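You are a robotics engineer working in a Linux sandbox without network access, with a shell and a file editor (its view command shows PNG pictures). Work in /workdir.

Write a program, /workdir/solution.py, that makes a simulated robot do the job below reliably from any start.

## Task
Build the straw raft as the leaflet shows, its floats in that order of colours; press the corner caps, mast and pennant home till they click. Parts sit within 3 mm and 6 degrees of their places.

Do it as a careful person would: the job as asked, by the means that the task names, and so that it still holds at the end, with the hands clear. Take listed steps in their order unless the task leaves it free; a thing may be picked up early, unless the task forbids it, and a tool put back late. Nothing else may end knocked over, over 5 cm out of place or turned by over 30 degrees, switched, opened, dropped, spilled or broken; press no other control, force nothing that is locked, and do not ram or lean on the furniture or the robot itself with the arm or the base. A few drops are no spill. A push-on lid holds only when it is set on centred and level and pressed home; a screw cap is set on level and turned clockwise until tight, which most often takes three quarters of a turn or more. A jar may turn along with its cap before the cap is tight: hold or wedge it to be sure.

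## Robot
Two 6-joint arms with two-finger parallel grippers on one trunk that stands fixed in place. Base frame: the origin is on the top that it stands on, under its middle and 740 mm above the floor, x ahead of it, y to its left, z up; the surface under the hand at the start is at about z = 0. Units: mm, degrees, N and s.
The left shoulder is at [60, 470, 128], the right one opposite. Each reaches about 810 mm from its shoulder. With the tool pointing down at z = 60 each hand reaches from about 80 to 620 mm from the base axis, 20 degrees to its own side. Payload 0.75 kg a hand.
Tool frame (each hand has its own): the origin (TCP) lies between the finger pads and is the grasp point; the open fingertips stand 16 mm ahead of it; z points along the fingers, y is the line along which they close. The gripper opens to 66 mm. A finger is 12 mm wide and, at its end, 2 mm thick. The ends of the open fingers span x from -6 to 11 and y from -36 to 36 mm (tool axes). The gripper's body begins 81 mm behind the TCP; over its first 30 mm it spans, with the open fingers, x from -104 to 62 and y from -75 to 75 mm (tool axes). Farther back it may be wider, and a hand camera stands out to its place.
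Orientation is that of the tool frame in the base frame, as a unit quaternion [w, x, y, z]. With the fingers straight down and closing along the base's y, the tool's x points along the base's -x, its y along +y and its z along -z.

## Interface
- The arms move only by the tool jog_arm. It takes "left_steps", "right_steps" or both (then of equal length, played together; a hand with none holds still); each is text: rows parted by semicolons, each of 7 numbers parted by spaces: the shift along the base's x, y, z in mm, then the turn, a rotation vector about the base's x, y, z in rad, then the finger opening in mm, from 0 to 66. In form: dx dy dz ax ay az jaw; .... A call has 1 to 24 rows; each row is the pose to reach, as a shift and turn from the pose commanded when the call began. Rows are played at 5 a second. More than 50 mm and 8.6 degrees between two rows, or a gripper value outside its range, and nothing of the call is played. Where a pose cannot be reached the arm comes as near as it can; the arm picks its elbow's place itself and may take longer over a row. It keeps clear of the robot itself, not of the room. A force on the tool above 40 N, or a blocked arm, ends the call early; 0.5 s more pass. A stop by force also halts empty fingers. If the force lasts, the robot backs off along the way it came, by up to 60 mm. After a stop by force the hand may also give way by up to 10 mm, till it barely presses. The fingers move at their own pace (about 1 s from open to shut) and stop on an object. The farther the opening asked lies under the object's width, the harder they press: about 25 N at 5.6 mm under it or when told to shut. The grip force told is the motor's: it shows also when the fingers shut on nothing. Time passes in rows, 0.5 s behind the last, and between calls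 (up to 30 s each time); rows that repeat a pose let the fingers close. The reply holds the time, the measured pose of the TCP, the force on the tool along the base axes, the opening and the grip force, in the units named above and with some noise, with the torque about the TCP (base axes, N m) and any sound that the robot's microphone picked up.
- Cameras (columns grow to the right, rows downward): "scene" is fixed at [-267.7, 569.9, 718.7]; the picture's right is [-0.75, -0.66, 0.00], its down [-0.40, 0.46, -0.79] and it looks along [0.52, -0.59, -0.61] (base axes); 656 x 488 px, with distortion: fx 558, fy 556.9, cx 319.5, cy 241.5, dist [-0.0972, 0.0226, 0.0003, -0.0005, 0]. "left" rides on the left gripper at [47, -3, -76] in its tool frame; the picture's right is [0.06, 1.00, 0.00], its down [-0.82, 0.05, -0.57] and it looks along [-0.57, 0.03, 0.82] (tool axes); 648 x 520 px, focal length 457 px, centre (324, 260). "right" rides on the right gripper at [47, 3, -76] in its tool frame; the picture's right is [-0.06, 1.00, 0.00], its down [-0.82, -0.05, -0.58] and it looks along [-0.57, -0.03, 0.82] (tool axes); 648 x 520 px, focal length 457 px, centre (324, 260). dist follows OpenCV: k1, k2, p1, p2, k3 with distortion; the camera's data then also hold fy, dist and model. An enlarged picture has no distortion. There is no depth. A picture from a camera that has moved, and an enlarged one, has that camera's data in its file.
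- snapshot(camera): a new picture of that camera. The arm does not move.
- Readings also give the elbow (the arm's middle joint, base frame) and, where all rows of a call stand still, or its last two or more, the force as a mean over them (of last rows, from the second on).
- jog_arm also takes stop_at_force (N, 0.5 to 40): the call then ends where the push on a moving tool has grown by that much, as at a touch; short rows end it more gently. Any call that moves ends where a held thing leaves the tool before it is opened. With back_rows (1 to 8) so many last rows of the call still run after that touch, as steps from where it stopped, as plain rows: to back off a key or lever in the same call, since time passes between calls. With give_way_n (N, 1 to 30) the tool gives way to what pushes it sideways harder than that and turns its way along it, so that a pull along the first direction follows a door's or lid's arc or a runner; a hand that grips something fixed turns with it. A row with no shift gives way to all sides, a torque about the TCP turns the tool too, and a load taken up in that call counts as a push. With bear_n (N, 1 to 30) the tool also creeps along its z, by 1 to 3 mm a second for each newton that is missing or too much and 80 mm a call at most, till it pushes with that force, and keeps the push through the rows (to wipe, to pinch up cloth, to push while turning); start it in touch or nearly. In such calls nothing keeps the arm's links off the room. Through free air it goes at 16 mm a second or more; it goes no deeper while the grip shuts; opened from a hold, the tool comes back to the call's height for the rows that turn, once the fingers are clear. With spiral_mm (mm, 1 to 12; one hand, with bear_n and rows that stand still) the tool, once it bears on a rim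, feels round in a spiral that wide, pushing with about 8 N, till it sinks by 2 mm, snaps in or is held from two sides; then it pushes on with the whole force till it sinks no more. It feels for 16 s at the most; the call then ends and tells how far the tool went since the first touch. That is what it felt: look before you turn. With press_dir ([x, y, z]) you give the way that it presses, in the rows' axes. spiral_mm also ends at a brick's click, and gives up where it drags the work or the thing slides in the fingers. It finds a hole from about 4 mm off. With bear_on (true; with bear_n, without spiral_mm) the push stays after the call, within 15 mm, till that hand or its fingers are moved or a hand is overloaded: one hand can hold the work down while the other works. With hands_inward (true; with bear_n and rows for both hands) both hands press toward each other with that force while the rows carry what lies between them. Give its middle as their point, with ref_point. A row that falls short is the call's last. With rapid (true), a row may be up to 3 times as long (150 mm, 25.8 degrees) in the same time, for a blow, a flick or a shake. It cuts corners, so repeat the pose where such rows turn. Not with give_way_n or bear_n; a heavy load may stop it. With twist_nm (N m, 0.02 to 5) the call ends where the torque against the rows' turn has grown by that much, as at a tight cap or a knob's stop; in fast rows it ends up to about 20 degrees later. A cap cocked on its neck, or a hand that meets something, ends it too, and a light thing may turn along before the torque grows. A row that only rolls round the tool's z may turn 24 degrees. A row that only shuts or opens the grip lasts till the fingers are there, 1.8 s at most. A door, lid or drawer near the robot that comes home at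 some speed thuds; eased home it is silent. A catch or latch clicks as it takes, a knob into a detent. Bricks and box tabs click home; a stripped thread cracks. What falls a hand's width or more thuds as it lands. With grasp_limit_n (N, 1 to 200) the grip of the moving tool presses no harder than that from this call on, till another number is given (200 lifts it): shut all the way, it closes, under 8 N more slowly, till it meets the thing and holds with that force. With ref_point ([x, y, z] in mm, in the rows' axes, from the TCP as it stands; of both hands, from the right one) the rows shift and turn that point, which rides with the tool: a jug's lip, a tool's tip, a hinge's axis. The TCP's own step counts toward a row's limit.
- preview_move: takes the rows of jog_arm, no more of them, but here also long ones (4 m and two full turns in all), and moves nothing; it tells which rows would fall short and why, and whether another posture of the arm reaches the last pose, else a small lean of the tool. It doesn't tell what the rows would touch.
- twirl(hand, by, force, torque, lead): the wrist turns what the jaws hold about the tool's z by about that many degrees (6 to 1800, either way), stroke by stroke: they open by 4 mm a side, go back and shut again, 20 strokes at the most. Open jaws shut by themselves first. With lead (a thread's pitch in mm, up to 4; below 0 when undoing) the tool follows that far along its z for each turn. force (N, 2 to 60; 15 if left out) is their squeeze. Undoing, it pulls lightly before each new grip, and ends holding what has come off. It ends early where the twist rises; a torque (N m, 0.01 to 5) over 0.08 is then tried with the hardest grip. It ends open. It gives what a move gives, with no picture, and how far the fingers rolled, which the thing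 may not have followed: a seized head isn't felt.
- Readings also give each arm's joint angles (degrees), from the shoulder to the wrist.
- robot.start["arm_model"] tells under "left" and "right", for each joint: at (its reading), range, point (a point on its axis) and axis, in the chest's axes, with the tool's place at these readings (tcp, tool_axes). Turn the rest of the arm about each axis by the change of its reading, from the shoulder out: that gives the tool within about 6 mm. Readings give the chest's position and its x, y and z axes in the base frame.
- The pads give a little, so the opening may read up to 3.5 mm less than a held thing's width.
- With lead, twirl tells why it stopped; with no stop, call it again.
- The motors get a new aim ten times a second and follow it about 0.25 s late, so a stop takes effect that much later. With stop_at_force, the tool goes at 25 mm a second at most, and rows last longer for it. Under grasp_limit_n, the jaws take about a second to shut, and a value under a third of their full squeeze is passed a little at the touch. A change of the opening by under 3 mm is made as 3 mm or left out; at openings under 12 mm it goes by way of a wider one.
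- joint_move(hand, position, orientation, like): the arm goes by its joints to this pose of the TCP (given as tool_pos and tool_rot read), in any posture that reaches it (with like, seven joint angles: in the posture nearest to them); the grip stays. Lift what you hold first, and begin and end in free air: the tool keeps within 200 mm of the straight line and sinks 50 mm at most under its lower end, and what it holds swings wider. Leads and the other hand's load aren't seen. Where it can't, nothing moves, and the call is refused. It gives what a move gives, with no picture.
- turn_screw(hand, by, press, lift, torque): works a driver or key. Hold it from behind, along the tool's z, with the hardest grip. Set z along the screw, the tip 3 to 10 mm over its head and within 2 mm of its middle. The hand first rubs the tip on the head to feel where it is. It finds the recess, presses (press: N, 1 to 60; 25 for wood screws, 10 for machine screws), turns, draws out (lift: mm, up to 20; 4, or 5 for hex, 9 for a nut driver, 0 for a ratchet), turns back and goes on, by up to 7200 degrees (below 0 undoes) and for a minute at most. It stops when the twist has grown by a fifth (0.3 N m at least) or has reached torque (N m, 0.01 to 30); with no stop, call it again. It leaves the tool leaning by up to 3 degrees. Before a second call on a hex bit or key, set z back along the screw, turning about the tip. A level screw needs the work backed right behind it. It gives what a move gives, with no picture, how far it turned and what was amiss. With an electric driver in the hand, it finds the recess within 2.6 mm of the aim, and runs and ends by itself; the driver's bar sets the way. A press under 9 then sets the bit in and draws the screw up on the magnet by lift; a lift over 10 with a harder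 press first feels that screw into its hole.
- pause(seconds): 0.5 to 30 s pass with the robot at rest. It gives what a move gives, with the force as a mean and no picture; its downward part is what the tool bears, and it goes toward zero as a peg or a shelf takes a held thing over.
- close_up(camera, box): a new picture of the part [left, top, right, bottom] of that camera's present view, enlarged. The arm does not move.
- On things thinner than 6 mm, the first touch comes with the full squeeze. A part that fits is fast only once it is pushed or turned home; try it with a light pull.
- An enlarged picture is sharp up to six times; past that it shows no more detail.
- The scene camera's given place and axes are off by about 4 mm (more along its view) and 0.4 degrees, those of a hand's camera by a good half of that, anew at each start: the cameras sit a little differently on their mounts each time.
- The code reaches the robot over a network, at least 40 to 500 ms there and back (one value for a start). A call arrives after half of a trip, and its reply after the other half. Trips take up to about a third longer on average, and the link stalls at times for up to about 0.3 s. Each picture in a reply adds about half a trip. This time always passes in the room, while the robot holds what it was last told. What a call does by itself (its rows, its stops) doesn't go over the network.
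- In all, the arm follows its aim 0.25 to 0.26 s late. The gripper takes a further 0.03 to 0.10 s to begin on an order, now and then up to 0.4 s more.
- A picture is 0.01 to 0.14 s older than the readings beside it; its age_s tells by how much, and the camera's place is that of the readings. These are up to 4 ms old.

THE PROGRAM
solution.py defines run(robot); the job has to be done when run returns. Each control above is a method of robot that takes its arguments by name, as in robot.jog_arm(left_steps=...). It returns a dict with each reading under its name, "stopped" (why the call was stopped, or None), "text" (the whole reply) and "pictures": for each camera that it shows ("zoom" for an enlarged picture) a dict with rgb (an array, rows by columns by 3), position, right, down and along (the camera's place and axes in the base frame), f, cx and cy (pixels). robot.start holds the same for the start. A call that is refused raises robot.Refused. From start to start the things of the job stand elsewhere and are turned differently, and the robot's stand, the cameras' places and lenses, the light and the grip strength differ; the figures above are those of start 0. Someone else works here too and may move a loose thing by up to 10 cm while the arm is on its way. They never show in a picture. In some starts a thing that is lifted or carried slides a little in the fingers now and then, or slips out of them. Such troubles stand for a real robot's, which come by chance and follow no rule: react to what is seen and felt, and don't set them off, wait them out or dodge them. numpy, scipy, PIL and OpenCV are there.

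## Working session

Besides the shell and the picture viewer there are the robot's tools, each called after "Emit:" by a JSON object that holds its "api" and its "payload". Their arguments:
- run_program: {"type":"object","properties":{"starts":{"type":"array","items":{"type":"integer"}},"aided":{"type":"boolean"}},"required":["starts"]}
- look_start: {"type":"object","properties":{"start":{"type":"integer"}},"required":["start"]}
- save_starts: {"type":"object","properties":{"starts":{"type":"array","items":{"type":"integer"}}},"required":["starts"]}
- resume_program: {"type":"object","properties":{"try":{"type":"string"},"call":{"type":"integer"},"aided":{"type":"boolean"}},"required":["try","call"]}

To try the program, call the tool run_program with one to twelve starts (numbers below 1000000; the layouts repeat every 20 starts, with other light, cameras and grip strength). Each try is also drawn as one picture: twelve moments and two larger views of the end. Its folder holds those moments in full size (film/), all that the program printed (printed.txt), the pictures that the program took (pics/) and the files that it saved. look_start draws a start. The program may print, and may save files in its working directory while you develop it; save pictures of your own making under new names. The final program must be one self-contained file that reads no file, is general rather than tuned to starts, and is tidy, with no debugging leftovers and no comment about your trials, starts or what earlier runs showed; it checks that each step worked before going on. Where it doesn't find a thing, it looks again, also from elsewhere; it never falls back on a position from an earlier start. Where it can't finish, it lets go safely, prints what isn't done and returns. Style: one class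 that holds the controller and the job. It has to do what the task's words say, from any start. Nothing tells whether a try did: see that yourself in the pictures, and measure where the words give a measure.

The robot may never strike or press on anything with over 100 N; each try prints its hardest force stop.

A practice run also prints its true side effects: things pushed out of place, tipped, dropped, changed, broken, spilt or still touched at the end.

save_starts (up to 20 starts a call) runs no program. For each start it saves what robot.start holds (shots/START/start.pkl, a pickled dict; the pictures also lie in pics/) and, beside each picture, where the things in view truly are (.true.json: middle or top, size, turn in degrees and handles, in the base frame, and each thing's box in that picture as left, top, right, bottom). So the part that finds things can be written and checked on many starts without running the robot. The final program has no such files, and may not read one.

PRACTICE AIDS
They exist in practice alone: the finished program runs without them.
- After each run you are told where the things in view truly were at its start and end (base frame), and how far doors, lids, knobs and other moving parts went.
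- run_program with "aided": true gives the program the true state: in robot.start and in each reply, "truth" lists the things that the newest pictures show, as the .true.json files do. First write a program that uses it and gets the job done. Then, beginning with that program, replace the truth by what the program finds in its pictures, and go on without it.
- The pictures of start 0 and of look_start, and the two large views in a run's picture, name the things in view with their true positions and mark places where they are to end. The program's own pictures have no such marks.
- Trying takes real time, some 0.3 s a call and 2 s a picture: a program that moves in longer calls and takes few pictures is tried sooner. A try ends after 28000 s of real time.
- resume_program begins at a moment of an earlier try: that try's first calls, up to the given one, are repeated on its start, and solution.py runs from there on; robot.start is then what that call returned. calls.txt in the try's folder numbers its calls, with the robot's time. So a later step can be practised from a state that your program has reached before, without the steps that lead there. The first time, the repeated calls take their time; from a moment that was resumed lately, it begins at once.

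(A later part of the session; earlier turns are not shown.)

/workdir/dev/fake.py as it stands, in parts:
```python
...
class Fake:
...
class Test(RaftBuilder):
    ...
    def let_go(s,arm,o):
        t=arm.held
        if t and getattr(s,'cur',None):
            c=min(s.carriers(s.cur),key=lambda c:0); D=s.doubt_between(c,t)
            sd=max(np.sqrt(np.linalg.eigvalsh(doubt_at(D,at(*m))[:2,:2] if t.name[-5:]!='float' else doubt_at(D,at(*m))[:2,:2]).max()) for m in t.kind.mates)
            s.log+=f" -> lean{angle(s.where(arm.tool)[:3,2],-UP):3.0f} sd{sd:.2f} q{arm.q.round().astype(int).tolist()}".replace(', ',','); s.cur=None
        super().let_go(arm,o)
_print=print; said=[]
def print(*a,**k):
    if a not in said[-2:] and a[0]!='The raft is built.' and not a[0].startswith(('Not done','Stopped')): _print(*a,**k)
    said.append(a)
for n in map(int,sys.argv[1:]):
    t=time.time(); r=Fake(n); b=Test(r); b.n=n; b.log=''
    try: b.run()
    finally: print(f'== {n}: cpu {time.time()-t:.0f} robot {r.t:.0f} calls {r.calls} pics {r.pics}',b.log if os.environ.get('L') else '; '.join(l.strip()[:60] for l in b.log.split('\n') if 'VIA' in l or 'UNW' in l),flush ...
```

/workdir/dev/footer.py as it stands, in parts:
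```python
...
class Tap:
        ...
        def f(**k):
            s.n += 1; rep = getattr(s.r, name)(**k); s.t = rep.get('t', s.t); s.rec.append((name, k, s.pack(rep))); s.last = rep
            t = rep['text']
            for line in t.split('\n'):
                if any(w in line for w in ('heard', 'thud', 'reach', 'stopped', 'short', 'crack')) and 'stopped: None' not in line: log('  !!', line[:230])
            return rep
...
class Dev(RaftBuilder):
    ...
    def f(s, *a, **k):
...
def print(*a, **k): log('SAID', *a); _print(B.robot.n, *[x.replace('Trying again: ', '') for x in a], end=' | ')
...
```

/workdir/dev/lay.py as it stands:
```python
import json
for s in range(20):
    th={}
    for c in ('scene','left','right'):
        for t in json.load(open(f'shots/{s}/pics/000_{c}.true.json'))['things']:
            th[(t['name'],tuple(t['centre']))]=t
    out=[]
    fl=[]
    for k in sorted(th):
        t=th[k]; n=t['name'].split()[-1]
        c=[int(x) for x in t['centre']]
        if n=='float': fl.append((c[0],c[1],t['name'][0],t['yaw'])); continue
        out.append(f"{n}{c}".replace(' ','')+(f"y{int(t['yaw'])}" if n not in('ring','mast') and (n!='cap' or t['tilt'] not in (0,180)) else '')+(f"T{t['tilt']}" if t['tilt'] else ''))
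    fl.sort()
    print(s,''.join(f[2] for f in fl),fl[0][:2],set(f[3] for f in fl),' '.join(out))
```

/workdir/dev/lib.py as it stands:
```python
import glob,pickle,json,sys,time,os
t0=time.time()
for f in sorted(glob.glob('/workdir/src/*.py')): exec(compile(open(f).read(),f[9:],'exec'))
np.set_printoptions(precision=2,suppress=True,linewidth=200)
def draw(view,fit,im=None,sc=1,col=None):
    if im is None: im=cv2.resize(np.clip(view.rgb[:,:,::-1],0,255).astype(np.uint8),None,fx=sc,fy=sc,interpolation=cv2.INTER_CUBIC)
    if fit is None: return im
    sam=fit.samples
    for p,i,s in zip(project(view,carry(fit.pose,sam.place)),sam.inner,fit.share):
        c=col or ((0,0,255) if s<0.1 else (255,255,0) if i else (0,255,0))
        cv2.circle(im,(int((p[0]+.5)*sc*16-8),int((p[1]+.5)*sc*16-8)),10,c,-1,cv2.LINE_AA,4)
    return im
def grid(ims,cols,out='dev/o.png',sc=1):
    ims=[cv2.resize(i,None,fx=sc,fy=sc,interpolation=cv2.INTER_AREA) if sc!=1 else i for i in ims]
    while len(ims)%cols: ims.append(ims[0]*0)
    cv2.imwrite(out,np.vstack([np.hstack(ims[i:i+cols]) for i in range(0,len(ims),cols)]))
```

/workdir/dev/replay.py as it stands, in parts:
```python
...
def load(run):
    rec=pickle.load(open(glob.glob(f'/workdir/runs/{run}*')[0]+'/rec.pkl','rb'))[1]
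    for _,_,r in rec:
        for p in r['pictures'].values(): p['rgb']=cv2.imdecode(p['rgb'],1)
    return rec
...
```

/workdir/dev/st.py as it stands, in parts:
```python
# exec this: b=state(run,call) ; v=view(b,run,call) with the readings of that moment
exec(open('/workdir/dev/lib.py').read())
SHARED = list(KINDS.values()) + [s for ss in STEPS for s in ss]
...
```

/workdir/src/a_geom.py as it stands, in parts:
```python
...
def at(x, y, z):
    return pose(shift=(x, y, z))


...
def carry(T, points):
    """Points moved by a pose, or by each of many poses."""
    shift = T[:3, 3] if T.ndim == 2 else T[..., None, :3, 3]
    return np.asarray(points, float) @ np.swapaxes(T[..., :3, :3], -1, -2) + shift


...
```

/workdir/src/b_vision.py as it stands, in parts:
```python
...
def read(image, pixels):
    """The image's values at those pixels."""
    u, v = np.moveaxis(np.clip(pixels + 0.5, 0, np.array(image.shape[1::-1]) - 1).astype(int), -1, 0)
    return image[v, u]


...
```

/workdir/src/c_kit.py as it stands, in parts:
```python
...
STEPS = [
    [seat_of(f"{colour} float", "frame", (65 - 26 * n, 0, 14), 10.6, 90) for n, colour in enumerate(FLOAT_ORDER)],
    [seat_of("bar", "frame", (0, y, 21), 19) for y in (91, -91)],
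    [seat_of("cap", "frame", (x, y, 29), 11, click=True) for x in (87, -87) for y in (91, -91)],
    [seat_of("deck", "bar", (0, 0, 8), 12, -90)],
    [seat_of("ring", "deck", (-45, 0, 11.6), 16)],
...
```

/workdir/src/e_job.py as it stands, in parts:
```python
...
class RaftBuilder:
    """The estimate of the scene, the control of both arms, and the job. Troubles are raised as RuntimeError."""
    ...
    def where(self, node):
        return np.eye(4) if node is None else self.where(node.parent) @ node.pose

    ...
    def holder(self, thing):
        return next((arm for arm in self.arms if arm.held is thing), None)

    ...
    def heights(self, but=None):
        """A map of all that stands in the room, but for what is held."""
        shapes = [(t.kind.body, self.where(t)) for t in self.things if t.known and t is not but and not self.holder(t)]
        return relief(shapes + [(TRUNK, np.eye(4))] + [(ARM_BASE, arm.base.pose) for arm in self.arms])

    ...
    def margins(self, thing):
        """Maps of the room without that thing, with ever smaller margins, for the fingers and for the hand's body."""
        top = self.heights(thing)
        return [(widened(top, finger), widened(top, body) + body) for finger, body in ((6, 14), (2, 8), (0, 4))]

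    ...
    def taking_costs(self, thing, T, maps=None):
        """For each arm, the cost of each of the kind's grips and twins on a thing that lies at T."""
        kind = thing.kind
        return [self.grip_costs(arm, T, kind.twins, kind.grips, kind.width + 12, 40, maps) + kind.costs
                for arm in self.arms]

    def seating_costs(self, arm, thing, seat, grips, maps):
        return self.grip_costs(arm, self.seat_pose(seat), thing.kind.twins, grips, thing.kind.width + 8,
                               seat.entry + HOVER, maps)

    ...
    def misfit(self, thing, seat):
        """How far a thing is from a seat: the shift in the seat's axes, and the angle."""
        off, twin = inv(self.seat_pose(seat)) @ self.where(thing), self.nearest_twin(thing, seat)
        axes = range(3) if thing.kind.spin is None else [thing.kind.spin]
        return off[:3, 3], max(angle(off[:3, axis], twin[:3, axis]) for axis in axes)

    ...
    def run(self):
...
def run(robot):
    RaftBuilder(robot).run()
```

View /workdir/dev/o.png

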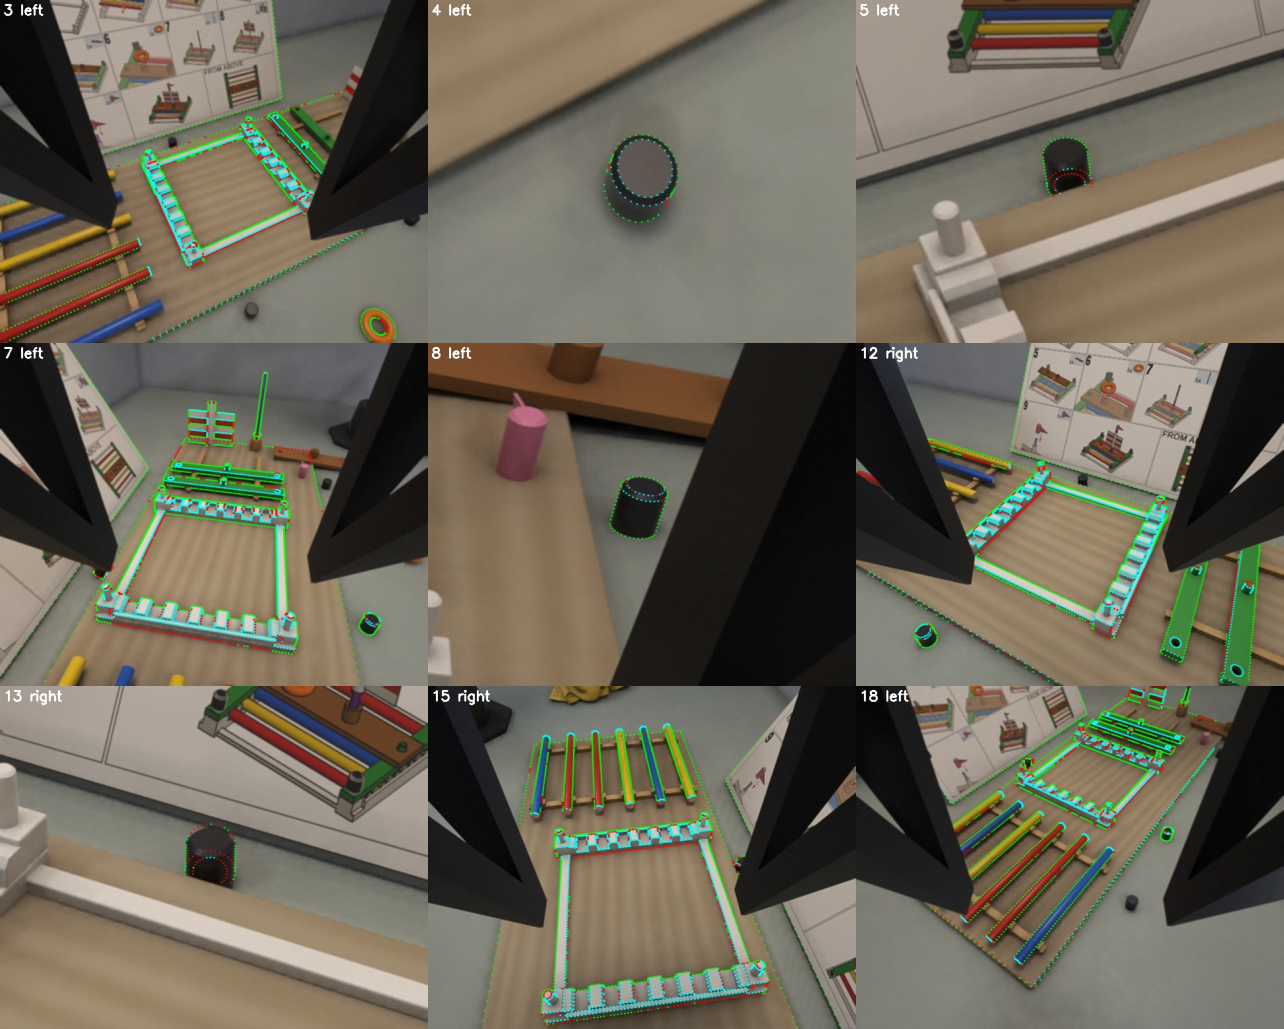

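```bash
cd /workdir
(python3 dev/fake.py 0 1 2 3 4 5 6 7 8 9 > /tmp/f1.txt 2>&1 & python3 dev/fake.py 10 11 12 13 14 15 16 17 18 19 > /tmp/f2.txt 2>&1; wait); cat /tmp/f1.txt /tmp/f2.txt | cut -c1-200; python3 dev/lay.py | cut -c1-330
```

```text
Trying again: the yellow float sits 2.6 mm and 0 degrees off.
Trying again: the yellow float sits 2.5 mm and 0 degrees off.
Trying again: the yellow float was not gripped.
Trying again: the red float sits 2.5 mm and 0 degrees off.
Trying again: the red float sits 2.5 mm and 1 degrees off.
Trying again: the red float was not gripped.
Trying again: the red float sits 2.5 mm and 0 degrees off.
Trying again: the red float sits 2.4 mm and 0 degrees off.
Trying again: the red float sits 2.5 mm and 1 degrees off.
Trying again: the red float was not gripped.
Trying again: the red float sits 2.5 mm and 0 degrees off.
Trying again: the red float sits 2.4 mm and 0 degrees off.
Trying again: the red float sits 2.5 mm and 1 degrees off.
Trying again: the red float was not gripped.
== 0: cpu 11 robot 749 calls 620 pics 94 
Trying again: the red float sits 2.5 mm and 0 degrees off.
Trying again: the red float was not gripped.
Trying again: the yellow float sits 2.5 mm and 0 degrees off.
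Trying again: the yellow float was not gripped.
Trying again: the blue float sits 2.5 mm and 0 degrees off.
Trying again: the yellow float sits 2.5 mm and 0 degrees off.
Trying again: the yellow float sits 2.6 mm and 1 degrees off.
== 1: cpu 20 robot 1113 calls 885 pics 134 
Trying again: the red float sits 2.5 mm and 0 degrees off.
Trying again: the yellow float sits 2.5 mm and 0 degrees off.
Trying again: the yellow float sits 2.7 mm and 0 degrees off.
Trying again: the yellow float was not gripped.
Trying again: the yellow float sits 2.6 mm and 0 degrees off.
Trying again: the deck sits 2.8 mm and 1 degrees off.
== 2: cpu 23 robot 1221 calls 978 pics 145 cap       l lean 50 VIA [117. 214.   8.] z0; deck      r lean 30 VIA [164. 150.   0.] z1
Trying again: the yellow float sits 2.6 mm and 0 degrees off.
Trying again: the yellow float sits 2.5 mm and 0 degrees off.
Trying again: the yellow float was not gripped.
Trying again: the red float sits 2.5 mm and 0 degrees off.
Trying again: the red float sits 2.5 mm and 1 degrees off.
Trying again: the red float was not gripped.
Trying again: the red float sits 2.5 mm and 0 degrees off.
Trying again: the red float sits 2.4 mm and 0 degrees off.
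Trying again: the red float sits 2.5 mm and 1 degrees off.
Trying again: the red float was not gripped.
Trying again: the red float sits 2.5 mm and 0 degrees off.
Trying again: the red float sits 2.4 mm and 0 degrees off.
Trying again: the red float sits 2.5 mm and 1 degrees off.
Trying again: the red float was not gripped.
== 3: cpu 13 robot 751 calls 621 pics 94 
Trying again: the yellow float sits 2.6 mm and 0 degrees off.
Trying again: the yellow float sits 2.5 mm and 0 degrees off.
Trying again: the yellow float was not gripped.
Trying again: the red float sits 2.5 mm and 0 degrees off.
Trying again: the red float sits 2.5 mm and 1 degrees off.
Trying again: the red float was not gripped.
Trying again: the red float sits 2.5 mm and 0 degrees off.
Trying again: the red float sits 2.4 mm and 0 degrees off.
Trying again: the red float sits 2.5 mm and 1 degrees off.
Trying again: the red float was not gripped.
Trying again: the red float sits 2.5 mm and 0 degrees off.
Trying again: the red float sits 2.4 mm and 0 degrees off.
Trying again: the red float sits 2.5 mm and 1 degrees off.
Trying again: the red float was not gripped.
== 4: cpu 13 robot 749 calls 620 pics 94 
Trying again: the red float sits 2.5 mm and 0 degrees off.
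Trying again: the red float was not gripped.
Trying again: the yellow float sits 2.5 mm and 0 degrees off.
Trying again: the yellow float was not gripped.
Trying again: the blue float sits 2.5 mm and 0 degrees off.
Trying again: the yellow float sits 2.5 mm and 0 degrees off.
Trying again: the yellow float sits 2.6 mm and 1 degrees off.
== 5: cpu 25 robot 1141 calls 919 pics 137 cap       r lean 50 VIA [ 172. -191.   17.] z0
Trying again: the red float sits 2.5 mm and 0 degrees off.
Trying again: the red float was not gripped.
Trying again: the yellow float sits 2.5 mm and 0 degrees off.
Trying again: the yellow float was not gripped.
Trying again: the blue float sits 2.5 mm and 0 degrees off.
Trying again: the yellow float sits 2.5 mm and 0 degrees off.
Trying again: the yellow float sits 2.6 mm and 1 degrees off.
Trying again: the sail sits 2.6 mm and 1 degrees off.
== 6: cpu 26 robot 1195 calls 950 pics 142 cap       l lean 15 VIA [170. 237.  17.] z0
Trying again: the yellow float sits 2.6 mm and 0 degrees off.
Trying again: the yellow float sits 2.5 mm and 0 degrees off.
Trying again: the yellow float was not gripped.
Trying again: the red float sits 2.5 mm and 0 degrees off.
Trying again: the red float sits 2.5 mm and 1 degrees off.
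Trying again: the red float was not gripped.
Trying again: the red float sits 2.5 mm and 0 degrees off.
Trying again: the red float sits 2.4 mm and 0 degrees off.
Trying again: the red float sits 2.5 mm and 1 degrees off.
Trying again: the red float was not gripped.
Trying again: the red float sits 2.5 mm and 0 degrees off.
Trying again: the red float sits 2.4 mm and 0 degrees off.
Trying again: the red float sits 2.5 mm and 1 degrees off.
Trying again: the red float was not gripped.
== 7: cpu 13 robot 749 calls 620 pics 94 
Trying again: the yellow float sits 2.6 mm and 0 degrees off.
Trying again: the yellow float sits 2.5 mm and 0 degrees off.
Trying again: the yellow float was not gripped.
Trying again: the red float sits 2.5 mm and 0 degrees off.
Trying again: the red float sits 2.5 mm and 1 degrees off.
Trying again: the red float was not gripped.
Trying again: the red float sits 2.5 mm and 0 degrees off.
Trying again: the red float sits 2.4 mm and 0 degrees off.
Trying again: the red float sits 2.5 mm and 1 degrees off.
Trying again: the red float was not gripped.
Trying again: the red float sits 2.5 mm and 0 degrees off.
Trying again: the red float sits 2.4 mm and 0 degrees off.
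Trying again: the red float sits 2.5 mm and 1 degrees off.
Trying again: the red float was not gripped.
== 8: cpu 13 robot 749 calls 620 pics 94 
Trying again: the yellow float sits 2.6 mm and 0 degrees off.
Trying again: the yellow float sits 2.5 mm and 0 degrees off.
Trying again: the yellow float was not gripped.
Trying again: the red float sits 2.5 mm and 0 degrees off.
Trying again: the red float sits 2.5 mm and 1 degrees off.
Trying again: the red float was not gripped.
Trying again: the red float sits 2.5 mm and 0 degrees off.
Trying again: the red float sits 2.4 mm and 0 degrees off.
Trying again: the red float sits 2.5 mm and 1 degrees off.
Trying again: the red float was not gripped.
Trying again: the red float sits 2.5 mm and 0 degrees off.
Trying again: the red float sits 2.4 mm and 0 degrees off.
Trying again: the red float sits 2.5 mm and 1 degrees off.
Trying again: the red float was not gripped.
== 9: cpu 13 robot 752 calls 621 pics 94 
Trying again: the yellow float sits 2.6 mm and 0 degrees off.
Trying again: the yellow float sits 2.5 mm and 0 degrees off.
Trying again: the yellow float was not gripped.
Trying again: the red float sits 2.5 mm and 0 degrees off.
Trying again: the red float sits 2.5 mm and 1 degrees off.
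Trying again: the red float was not gripped.
Trying again: the red float sits 2.5 mm and 0 degrees off.
Trying again: the red float sits 2.4 mm and 0 degrees off.
Trying again: the red float sits 2.5 mm and 1 degrees off.
Trying again: the red float was not gripped.
Trying again: the red float sits 2.5 mm and 0 degrees off.
Trying again: the red float sits 2.4 mm and 0 degrees off.
Trying again: the red float sits 2.5 mm and 1 degrees off.
Trying again: the red float was not gripped.
== 10: cpu 12 robot 749 calls 620 pics 94 
Trying again: the red float sits 2.5 mm and 0 degrees off.
Trying again: the yellow float sits 2.5 mm and 0 degrees off.
Trying again: the yellow float sits 2.7 mm and 0 degrees off.
Trying again: the yellow float was not gripped.
Trying again: the yellow float sits 2.6 mm and 0 degrees off.
== 11: cpu 17 robot 1095 calls 889 pics 133 
Trying again: the yellow float sits 2.6 mm and 0 degrees off.
Trying again: the yellow float sits 2.5 mm and 0 degrees off.
Trying again: the yellow float was not gripped.
Trying again: the red float sits 2.5 mm and 0 degrees off.
Trying again: the red float sits 2.5 mm and 1 degrees off.
Trying again: the red float was not gripped.
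Trying again: the red float sits 2.5 mm and 0 degrees off.
Trying again: the red float sits 2.4 mm and 0 degrees off.
Trying again: the red float sits 2.5 mm and 1 degrees off.
Trying again: the red float was not gripped.
Trying again: the red float sits 2.5 mm and 0 degrees off.
Trying again: the red float sits 2.4 mm and 0 degrees off.
Trying again: the red float sits 2.5 mm and 1 degrees off.
Trying again: the red float was not gripped.
== 12: cpu 11 robot 749 calls 620 pics 94 
Trying again: the red float sits 2.5 mm and 0 degrees off.
Trying again: the yellow float sits 2.5 mm and 0 degrees off.
Trying again: the yellow float sits 2.7 mm and 0 degrees off.
Trying again: the yellow float was not gripped.
Trying again: the yellow float sits 2.6 mm and 0 degrees off.
Trying again: no grip takes the cap to its place.
== 13: cpu 52 robot 649 calls 558 pics 85 
Trying again: the red float sits 2.5 mm and 0 degrees off.
Trying again: the red float was not gripped.
Trying again: the yellow float sits 2.5 mm and 0 degrees off.
== 14: cpu 19 robot 922 calls 746 pics 115 
Trying again: the yellow float sits 2.6 mm and 0 degrees off.
Trying again: the yellow float sits 2.5 mm and 0 degrees off.
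Trying again: the yellow float was not gripped.
Trying again: the red float sits 2.5 mm and 0 degrees off.
Trying again: the red float sits 2.5 mm and 1 degrees off.
Trying again: the red float was not gripped.
Trying again: the red float sits 2.5 mm and 0 degrees off.
Trying again: the red float sits 2.4 mm and 0 degrees off.
Trying again: the red float sits 2.5 mm and 1 degrees off.
Trying again: the red float was not gripped.
Trying again: the red float sits 2.5 mm and 0 degrees off.
Trying again: the red float sits 2.4 mm and 0 degrees off.
Trying again: the red float sits 2.5 mm and 1 degrees off.
Trying again: the red float was not gripped.
== 15: cpu 13 robot 752 calls 621 pics 94 
Trying again: the red float sits 2.5 mm and 0 degrees off.
Trying again: the red float was not gripped.
Trying again: the yellow float sits 2.5 mm and 0 degrees off.
Trying again: the yellow float was not gripped.
Trying again: the blue float sits 2.5 mm and 0 degrees off.
Trying again: the yellow float sits 2.5 mm and 0 degrees off.
Trying again: the yellow float sits 2.6 mm and 1 degrees off.
Trying again: the sail sits 2.6 mm and 1 degrees off.
== 16: cpu 23 robot 1131 calls 910 pics 139 
Trying again: the red float sits 2.5 mm and 0 degrees off.
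Trying again: the red float was not gripped.
Trying again: the yellow float sits 2.5 mm and 0 degrees off.
Trying again: no grip takes the deck to its place.
== 17: cpu 18 robot 676 calls 555 pics 85 
Trying again: the red float sits 2.5 mm and 0 degrees off.
Trying again: the yellow float sits 2.5 mm and 0 degrees off.
Trying again: the yellow float sits 2.7 mm and 0 degrees off.
Trying again: the yellow float was not gripped.
Trying again: the yellow float sits 2.6 mm and 0 degrees off.
Trying again: the deck sits 2.8 mm and 1 degrees off.
== 18: cpu 22 robot 1177 calls 958 pics 142 deck      r lean 30 VIA [158. 160.   0.] z1
Trying again: the red float sits 2.5 mm and 0 degrees off.
Trying again: the red float was not gripped.
Trying again: the yellow float sits 2.5 mm and 0 degrees off.
Trying again: no grip takes the bar to its place.
== 19: cpu 15 robot 362 calls 308 pics 49 
0 brryby (252, 250) {-90.0} cap[156,180,9] cap[186,242,9] cap[204,123,8]y-88T90 cap[242,-308,18] deck[385,-268,28]y0 bar[182,-287,10]y-166 bar[421,-190,27]y-97 ring[125,-70,6] mast[340,-335,84] sail[435,-330,54]y0
1 brryby (152, 250) {-90.0} cap[97,-225,9] cap[156,-317,18] deck[300,-429,11]y19 bar[125,-172,19]y-92 bar[285,-205,27]y-90 ring[77,133,6] pennant[150,-255,21]y-90 mast[240,-335,84] sail[335,-330,54]y0 frame[280,0,29]y-90
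2 brryby (252, 350) {-90.0} cap[190,-148,9] cap[194,352,9]T180 cap[195,44,8]y83T87 cap[242,-231,18] deck[385,-168,28]y0 bar[385,-105,27]y-90 bar[385,-55,27]y-90 ring[372,-328,6] mast[340,-235,84] sail[435,-230,54]y0
3 brryby (252, 250) {-90.0} cap[158,-108,9] cap[184,-32,9] cap[248,-110,18] cap[256,-314,18] deck[385,-268,28]y0 bar[197,-240,10]y-4 bar[311,-412,10]y-98 ring[550,-319,6] mast[340,-335,84] sail[435,-330,54]y0
4 brryby (252, 250) {-90.0} cap[155,166,9] cap[190,12,9] cap[425,-216,18] deck[385,-268,28]y0 bar[364,-418,10]y-73 bar[385,-155,27]y-90 ring[39,-154,6] mast[340,-335,84] sail[435,-330,54]y0 frame[380,0,29]y-90
5 brryby (152, 250) {-90.0} cap[78,-56,9] cap[104,208,9] cap[110,-60,9] cap[428,-267,9]T180 deck[315,-400,11]y173 bar[285,-205,27]y-90 bar[411,-65,10]y1 ring[65,-165,6] mast[240,-335,84] sail[335,-330,54]y0
6 brryby (152, 250) {-90.0} cap[49,-187,9] cap[110,136,8]y92T90 cap[155,-117,18] cap[412,92,9] deck[285,-268,28]y0 bar[285,-205,27]y-90 bar[285,-155,27]y-90 ring[440,-275,6] mast[240,-335,84] sail[335,-330,54]y0
7 brryby (252, 250) {-90.0} cap[182,194,9] cap[196,-31,9] cap[254,-158,18] cap[349,129,18] deck[385,-268,28]y0 bar[385,-205,27]y-90 bar[385,-155,27]y-90 ring[124,-36,6] mast[340,-335,84] sail[435,-330,54]y0
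8 brryby (252, 250) {-90.0} cap[200,193,9] cap[211,-306,9] cap[512,147,9] cap[518,-2,9] deck[386,-417,11]y-8 bar[385,-155,27]y-90 bar[521,-268,20]y96T6 ring[151,-46,6] mast[340,-335,84] sail[435,-330,54]y0
9 brryby (252, 250) {-90.0} cap[148,-147,9] cap[510,-19,8]y97T87 deck[385,-268,28]y0 bar[284,-152,24]y-98T5 bar[311,-428,10]y-125 ring[237,-48,15] pennant[250,-255,21]y-90 mast[340,-335,84] sail[435,-330,54]y0 frame[380,0,29]y-90
10 brryby (252, 250) {-90.0} cap[188,201,9] cap[202,56,9] cap[207,-226,9] cap[505,39,9] deck[199,-316,18]y-1T4 bar[385,-205,27]y-90 bar[385,-155,27]y-90 ring[121,-72,6] mast[340,-335,84] sail[435,-330,54]y0
11 brryby (252, 350) {-90.0} cap[170,-125,9] cap[212,-53,9] cap[517,193,9] cap[518,294,9] deck[276,-305,11]y-7 bar[385,-55,27]y-90 bar[396,-131,27]y67 ring[97,-187,6] mast[340,-235,84] sail[435,-230,54]y0
12 brryby (252, 250) {-90.0} cap[195,-21,9] cap[214,-338,9] cap[216,19,9] cap[396,-190,18] deck[411,-272,28]y-177 bar[351,-423,10]y97 bar[385,-155,27]y-90 ring[97,-30,6] mast[340,-335,84] sail[435,-330,54]y0
13 brryby (252, 350) {-90.0} cap[152,-158,9] cap[192,339,9] cap[195,18,9] cap[509,6,9] deck[385,-168,28]y0 bar[240,57,19]y172 bar[385,-105,27]y-90 ring[240,-313,6] mast[340,-235,84] sail[435,-230,54]y0
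14 brryby (202, 300) {-90.0} cap[104,-128,9] cap[151,-78,9] cap[155,-138,9] cap[177,63,18] deck[411,-374,16]y151T4 bar[335,-155,27]y-90 bar[335,-105,27]y-90 ring[162,-283,10]T18 mast[290,-285,84] sail[385,-280,54]y0
15 brryby (252, 250) {-90.0} cap[201,-279,9] deck[385,-268,28]y0 bar[200,-334,17]y87T4 bar[339,-168,27]y-66T5 ring[135,-141,6] pennant[250,-254,21]y-90 mast[340,-335,84] board[360,0,20]y-90 sail[435,-330,54]y0 frame[380,0,29]y-90
16 brryby (152, 250) {-90.0} cap[59,-135,9] cap[93,4,9] cap[101,-62,9] cap[133,81,18] deck[285,-268,28]y0 bar[60,-198,15]y-86T3 bar[285,-155,27]y-90 ring[152,-160,15] mast[240,-335,84] sail[335,-330,54]y0
17 brryby (202, 300) {-90.0} cap[141,-107,9] cap[159,91,9] cap[186,-155,18] cap[195,48,18] deck[276,-341,11]y2 bar[335,-155,27]y-90 bar[335,-105,27]y-90 ring[196,-265,15] mast[290,-285,84] sail[385,-280,54]y0
18 brryby (252, 350) {-90.0} cap[154,-166,9] cap[197,59,9] cap[207,150,9] deck[385,-168,28]y0 bar[302,-294,10]y98 bar[367,-53,27]y77 ring[233,-83,15] pennant[250,-154,21]y-90 mast[340,-235,84] sail[435,-230,54]y0
19 brryby (202, 300) {-90.0} cap[149,-19,9] cap[159,279,9] cap[207,-59,18] cap[314,-218,18] deck[136,-257,16]y-101T6 bar[194,-97,21]y-91T5 bar[420,-334,13]y-97T31 ring[391,-358,6] mast[290,-285,84] sail[385,-280,54]y0
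```

```bash
cd /workdir && python3 - <<'E'
s=open('dev/fake.py').read()
s=s.replace("""s.cur=None
        super().let_go(arm,o)""","""cur,s.cur=s.cur,None
            super().let_go(arm,o); t.pose=at(0,0,-s.misfit(t,cur)[0][2])@t.pose; return
        super().let_go(arm,o)""")
s=s.replace("if a not in said[-2:] and","if a not in said and").replace("t=time.time(); r=Fake(n)","said.clear(); t=time.time(); r=Fake(n)")
s=s.replace("    try: b.run()\n","    try: b.run(); os.environ.get('P') and pickle.dump({k:v for k,v in b.__dict__.items() if k!='robot'},open(f'/tmp/b{n}.pkl','wb'))\n")
open('dev/fake.py','w').write(s)
open('dev/all.sh','w').write("""cd /workdir; (python3 dev/fake.py 0 1 2 3 4 5 6 7 8 9 > /tmp/f1.txt 2>&1 & python3 dev/fake.py 10 11 12 13 14 15 16 17 18 19 > /tmp/f2.txt 2>&1; wait); cat /tmp/f1.txt /tmp/f2.txt | cut -c1-200 | sed 's/Trying again: //; s/  */ /g'
""")
E
P=1 bash dev/all.sh
```

```text
== 0: cpu 19 robot 899 calls 713 pics 105 bar r lean 0 VIA [170. 2. 0.] z1
== 1: cpu 18 robot 849 calls 664 pics 102 
== 2: cpu 21 robot 945 calls 730 pics 108 cap l lean 50 VIA [117. 214. 8.] z0; deck r lean 30 VIA [164. 150. 0.] z1
the right arm does not reach the place.
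no grip takes the ring to its place.
== 3: cpu 25 robot 666 calls 520 pics 79 
== 4: cpu 17 robot 835 calls 665 pics 102 
== 5: cpu 20 robot 879 calls 696 pics 105 cap r lean 50 VIA [ 172. -191. 17.] z0
== 6: cpu 21 robot 911 calls 701 pics 105 cap l lean 15 VIA [170. 237. 17.] z0
== 7: cpu 18 robot 837 calls 667 pics 102 
== 8: cpu 17 robot 848 calls 677 pics 102 
no grip takes the cap to its place.
== 9: cpu 49 robot 435 calls 349 pics 54 
== 10: cpu 21 robot 859 calls 678 pics 102 
== 11: cpu 17 robot 865 calls 677 pics 102 
no grip takes the deck to its place.
== 12: cpu 21 robot 591 calls 469 pics 72 
no grip takes the cap to its place.
== 13: cpu 49 robot 418 calls 344 pics 54 
== 14: cpu 17 robot 825 calls 662 pics 102 
== 15: cpu 17 robot 850 calls 676 pics 102 
== 16: cpu 18 robot 839 calls 659 pics 102 
no grip takes the deck to its place.
== 17: cpu 18 robot 580 calls 467 pics 72 
== 18: cpu 19 robot 910 calls 708 pics 105 deck r lean 30 VIA [158. 160. 0.] z1
no grip takes the bar to its place.
== 19: cpu 15 robot 267 calls 221 pics 36 
```

```bash
cd /workdir && cat > dev/why.py <<'E'
# why.py layout name : take/give costs in the final fake state
exec(open('/workdir/dev/lib.py').read())
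ims=[]
for a in sys.argv[1:]:
    n,name=a.split(':'); b=RaftBuilder.__new__(RaftBuilder); b.__dict__.update(pickle.load(open(f'/tmp/b{n}.pkl','rb')))
    seat=[s for ss in STEPS for s in ss if s.name==name][0]
    for t in b.parts:
        if t.name==name and not t.seat:
            maps=b.margins(t); T=b.where(t); f=lambda cs:[round(float(c.min()),1) for c in cs]
            print(n,name,carry(T,t.kind.centre).round(),'held' if b.holder(t) else '','take free',f(b.taking_costs(t,T)),'maps',f(b.taking_costs(t,T,maps)),'give',f([b.seating_costs(arm,t,seat,t.kind.grips,maps) for arm in b.arms]))
    top=b.heights()[40:380,90:570]; im=cv2.applyColorMap(np.clip(np.sqrt(top)*18,0,255).astype(np.uint8),cv2.COLORMAP_TURBO)[::-1,::-1]; im=np.ascontiguousarray(im); cv2.putText(im,a,(5,20),0,.7,(255,255,255),2); ims.append(im)
while len(ims)%3: ims.append(ims[0]*0)
cv2.imwrite('/workdir/dev/o.png',np.vstack([np.hstack(ims[i:i+3]) for i in range(0,len(ims),3)]))
E
python3 dev/why.py 3:ring 9:cap 12:deck 13:cap 17:deck 19:bar
```

```text
3 ring [ 227. -401.  238.] held take free [inf, 0.0] maps [inf, 0.0] give [0.2, 0.8]
9 cap [ 148. -147.    9.]  take free [0.8, 0.0] maps [0.8, 0.0] give [1.8, 3.6]
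9 cap [510. -19.   8.]  take free [2.3, 2.6] maps [inf, inf] give [1.8, 3.6]
9 cap [190. 100.   8.]  take free [0.0, 0.4] maps [0.0, 0.4] give [1.8, 3.6]
12 deck [ 411. -272.   28.]  take free [inf, 0.0] maps [inf, inf] give [0.2, 0.2]
13 cap [ 152. -158.    9.]  take free [0.9, 0.0] maps [0.9, 0.0] give [1.6, inf]
13 cap [192. 339.   9.]  take free [0.0, inf] maps [0.0, inf] give [1.6, inf]
13 cap [509.   6.   9.]  take free [1.0, 1.2] maps [inf, inf] give [1.6, inf]
17 deck [ 276. -341.   11.]  take free [inf, 0.0] maps [inf, inf] give [0.0, 0.3]
19 bar [ 420. -334.   13.]  take free [inf, 13.1] maps [inf, inf] give [0.1, inf]
19 bar [194. -97.  21.]  take free [0.4, 0.0] maps [0.8, 0.0] give [0.1, inf]
```

View /workdir/dev/o.png

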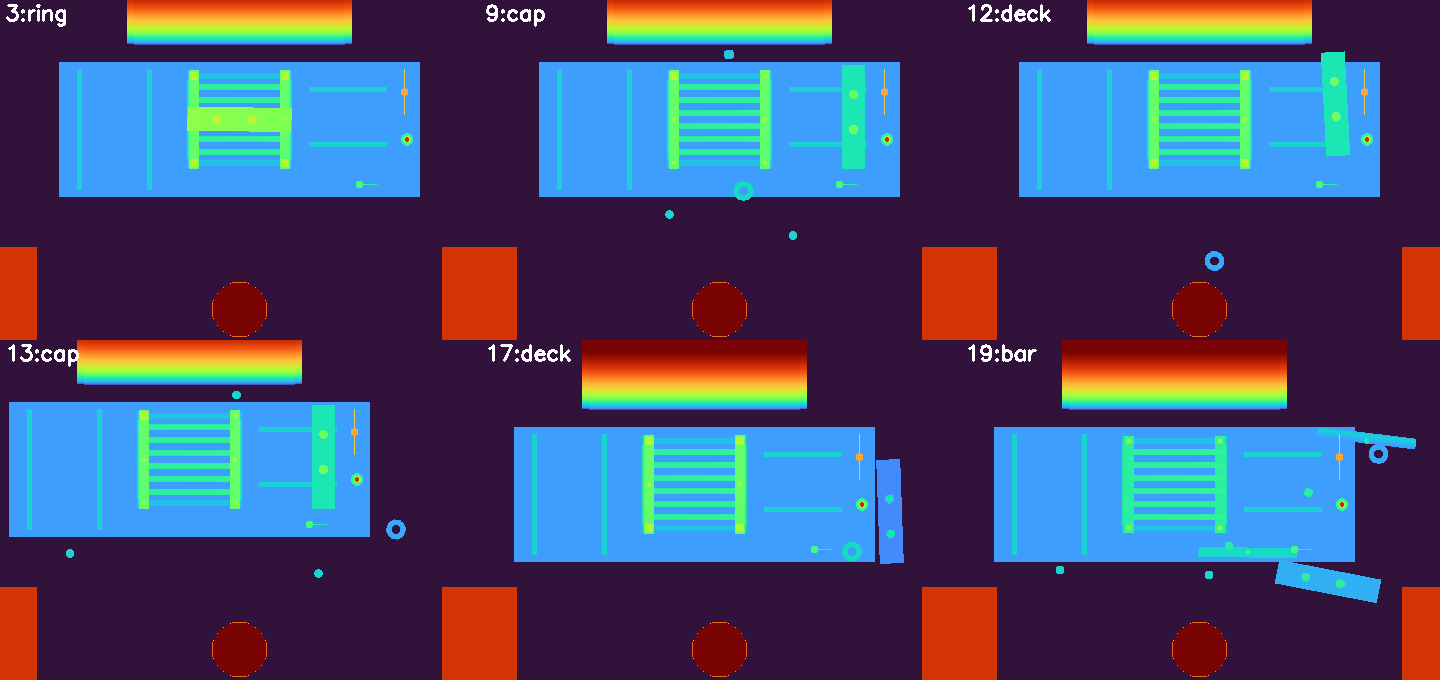

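```bash
cd /workdir && python3 - <<'E'
import json,cv2,numpy as np
ims=[]
for n,name in((19,'bar'),(17,'deck'),(13,'cap')):
    for c in('scene',):
        im=cv2.imread(f'shots/{n}/pics/000_{c}.png')
        for t in json.load(open(f'shots/{n}/pics/000_{c}.true.json'))['things']:
            if name in t['name'] and (t['centre'][0]>400 or name=='deck'):
                print(n,t); b=t['box']; x,y=(b[0]+b[2])/2,(b[1]+b[3])/2
                ims.append(cv2.resize(cv2.getRectSubPix(im,(110,110),(x,y)),(480,480),interpolation=cv2.INTER_CUBIC))
cv2.imwrite('dev/o.png',np.hstack(ims))
E
```

```text
19 {'name': 'green clamp bar', 'centre': [420.0, -334.0, 13.0], 'size': [18.0, 196.0, 20.0], 'yaw': -97.0, 'tilt': 31, 'foot_top_z': [0.0, 26.0], 'box': [328, 110, 385, 150]}
17 {'name': 'brown deck', 'centre': [276.0, -341.0, 11.0], 'size': [206.0, 46.0, 22.0], 'yaw': 2.0, 'tilt': 0, 'foot_top_z': [0.0, 22.0], 'box': [355, 71, 435, 136]}
13 {'name': 'black corner cap', 'centre': [509.0, 6.0, 9.0], 'size': [16.0, 16.0, 17.0], 'yaw': -43.0, 'tilt': 0, 'foot_top_z': [0.0, 17.0]}Traceback (most recent call last):
  File "<stdin>", line 8, in <module>
KeyError: 'box'
```

View /workdir/dev/o.png

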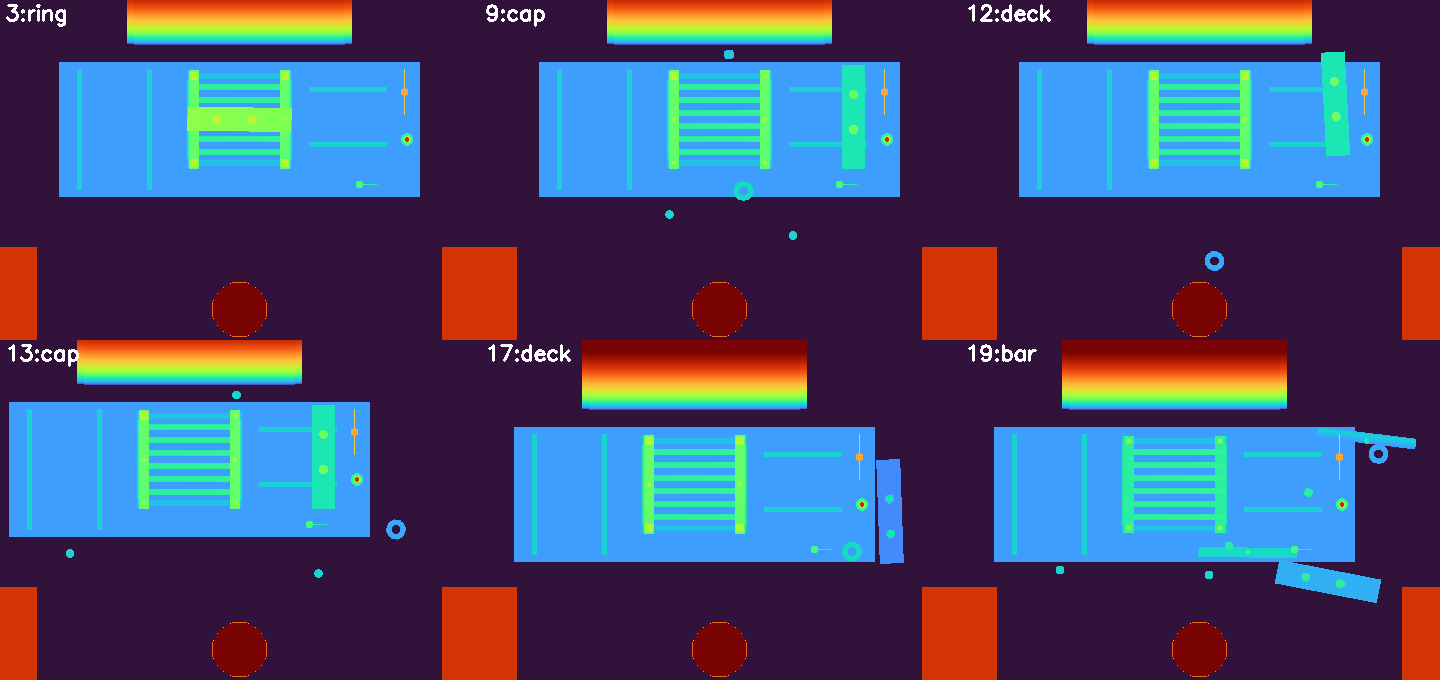

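```bash
cd /workdir && python3 - <<'E'
import json,cv2,numpy as np
ims=[]
for n,name in((19,'bar'),):
    for c in('scene','right'):
        im=cv2.imread(f'shots/{n}/pics/000_{c}.png')
        for t in json.load(open(f'shots/{n}/pics/000_{c}.true.json'))['things']:
            if name in t['name'] and (t['centre'][0]>400) and 'box' in t:
                b=t['box']; x,y=(b[0]+b[2])/2,(b[1]+b[3])/2; h=90 if c=='scene' else 250
                ims.append(cv2.resize(cv2.getRectSubPix(im,(h,h),(x,y)),(480,480),interpolation=cv2.INTER_CUBIC))
cv2.imwrite('dev/o.png',np.hstack(ims))
E
```

```text
(no output)
```

View /workdir/dev/o.png

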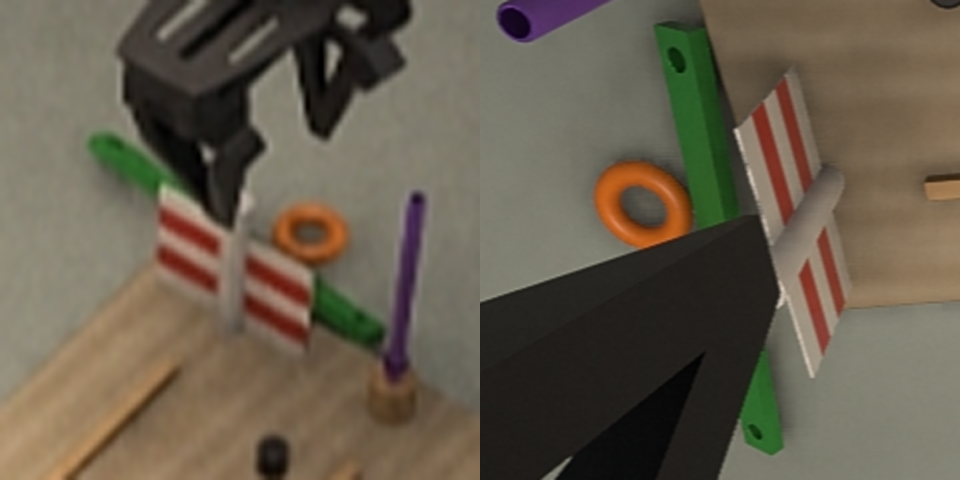

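```bash
cd /workdir && grep "FOUND cap" runs/019_start20/log.txt | cut -c1-110; cat dev/replay.py | head -40; cat dev/lib.py | head -30
```

```text
 11    19  FOUND cap [ 243.4 -313.8   17.2] x[ 1.  0. -0.] z[ 0. -0.  1.]
 22    48 FOUND cap [188.  239.9   8.4] x[ 0.6 -0.8  0. ] z[-0. -0.  1.]
 30    66 FOUND cap [205.8 119.3   8.1] x[ 0.  0. -1.] z[-1.  -0.1 -0. ]
 31    66 FOUND cap [158.3 175.9   8.5] x[ 0.1 -1.  -0. ] z[ 0. -0.  1.]
# replay.py RUN LAYOUT [names]: fresh discovery in each recorded view against the truth
exec(open('/workdir/dev/lib.py').read())
def truth(n):
    th={}
    for c in('scene','left','right'):
        for t in json.load(open(f'/workdir/shots/{n}/pics/000_{c}.true.json'))['things']: th[(t['name'],tuple(t['centre']))]=t
    return list(th.values())
def load(run):
    rec=pickle.load(open(glob.glob(f'/workdir/runs/{run}*')[0]+'/rec.pkl','rb'))[1]
    for _,_,r in rec:
        for p in r['pictures'].values(): p['rgb']=cv2.imdecode(p['rgb'],1)
    return rec
class Rep(RaftBuilder):
    def look_closely(s,wide,point,radius):
        seen=carry(inv(s.where(wide.arm.camera)),point); half=wide.size*min(max(radius*wide.f/seen[2]/wide.size[1],.1),.5)
        mid=np.clip(project(wide,seen),half,wide.size-half); z=wide.size[0]/2/half[0]; c=(wide.centre-mid+half)*z
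        M=np.array([[z,0,c[0]-z*wide.centre[0]],[0,z,c[1]-z*wide.centre[1]]])
        return Record(arm=wide.arm,zoom=z,f=wide.f*z,size=wide.size,centre=c,wood=wide.wood,rgb=cv2.warpAffine(wide.rgb,M,tuple(wide.size),flags=cv2.INTER_CUBIC).clip(0,255))
def calibrated(rec,upto=10**9):
    b=Rep(Record(start=rec[0][2]))
    for arm in b.arms:
        view=b.view_of(arm,rec[0][2]['pictures'][arm.name])
        kind=kind_of([(joined(*[moved(T,part) for part,T in b.fingers(arm,arm.width)]),"black")])
        fit=fit_edges(view,kind,inv(arm.camera.pose),b.doubt_between(arm.camera,arm.tool),()); b.absorb(arm.camera,arm.tool,fit.pose,fit.info*.3)
    views=[]; first=set()
    for n,(name,k,r) in enumerate(rec[:upto]):
        if name=='snapshot':
            arm=b.arms[k['camera']=='right']; v=b.view_of(arm,r['pictures'][arm.name]); v.no=n; v.reply=last; views.append(v)
            if arm.name not in first: b.find_frame(v); first.add(arm.name)
            else: b.track(v,b.frame)
            if not b.board.known:
                b.put(b.board,np.eye(4),doubt_of((3,3,.05),(.02,.02,1)),b.frame); b.put(b.leaflet,at(160,0,-BOARD_TOP),doubt_of((12,20,1),(.1,1,2.5)),b.frame); b.attach(b.board,None); b.attach(b.leaflet,None)
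            b.track(v,b.board); b.track(v,b.leaflet)
        elif name!='close_up': b.note(r); last=r
    return b,views
if __name__=='__main__':
    b,views=calibrated(load(sys.argv[1]),62); th=truth(sys.argv[2]); m=[t for t in th if 'mast' in t['name']][0]['centre']; F=at(m[0]+40,m[1]+335,BOARD_TOP)
    print('board',unstep(inv(b.frame.pose)@b.board.pose))
    for v in views:
        b.note(v.reply); b.track(v,b.frame); out=[]; t0=time.time()
import glob,pickle,json,sys,time,os
t0=time.time()
for f in sorted(glob.glob('/workdir/src/*.py')): exec(compile(open(f).read(),f[9:],'exec'))
np.set_printoptions(precision=2,suppress=True,linewidth=200)
def draw(view,fit,im=None,sc=1,col=None):
    if im is None: im=cv2.resize(np.clip(view.rgb[:,:,::-1],0,255).astype(np.uint8),None,fx=sc,fy=sc,interpolation=cv2.INTER_CUBIC)
    if fit is None: return im
    sam=fit.samples
    for p,i,s in zip(project(view,carry(fit.pose,sam.place)),sam.inner,fit.share):
        c=col or ((0,0,255) if s<0.1 else (255,255,0) if i else (0,255,0))
        cv2.circle(im,(int((p[0]+.5)*sc*16-8),int((p[1]+.5)*sc*16-8)),10,c,-1,cv2.LINE_AA,4)
    return im
def grid(ims,cols,out='dev/o.png',sc=1):
    ims=[cv2.resize(i,None,fx=sc,fy=sc,interpolation=cv2.INTER_AREA) if sc!=1 else i for i in ims]
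    while len(ims)%cols: ims.append(ims[0]*0)
    cv2.imwrite(out,np.vstack([np.hstack(ims[i:i+cols]) for i in range(0,len(ims),cols)]))
```

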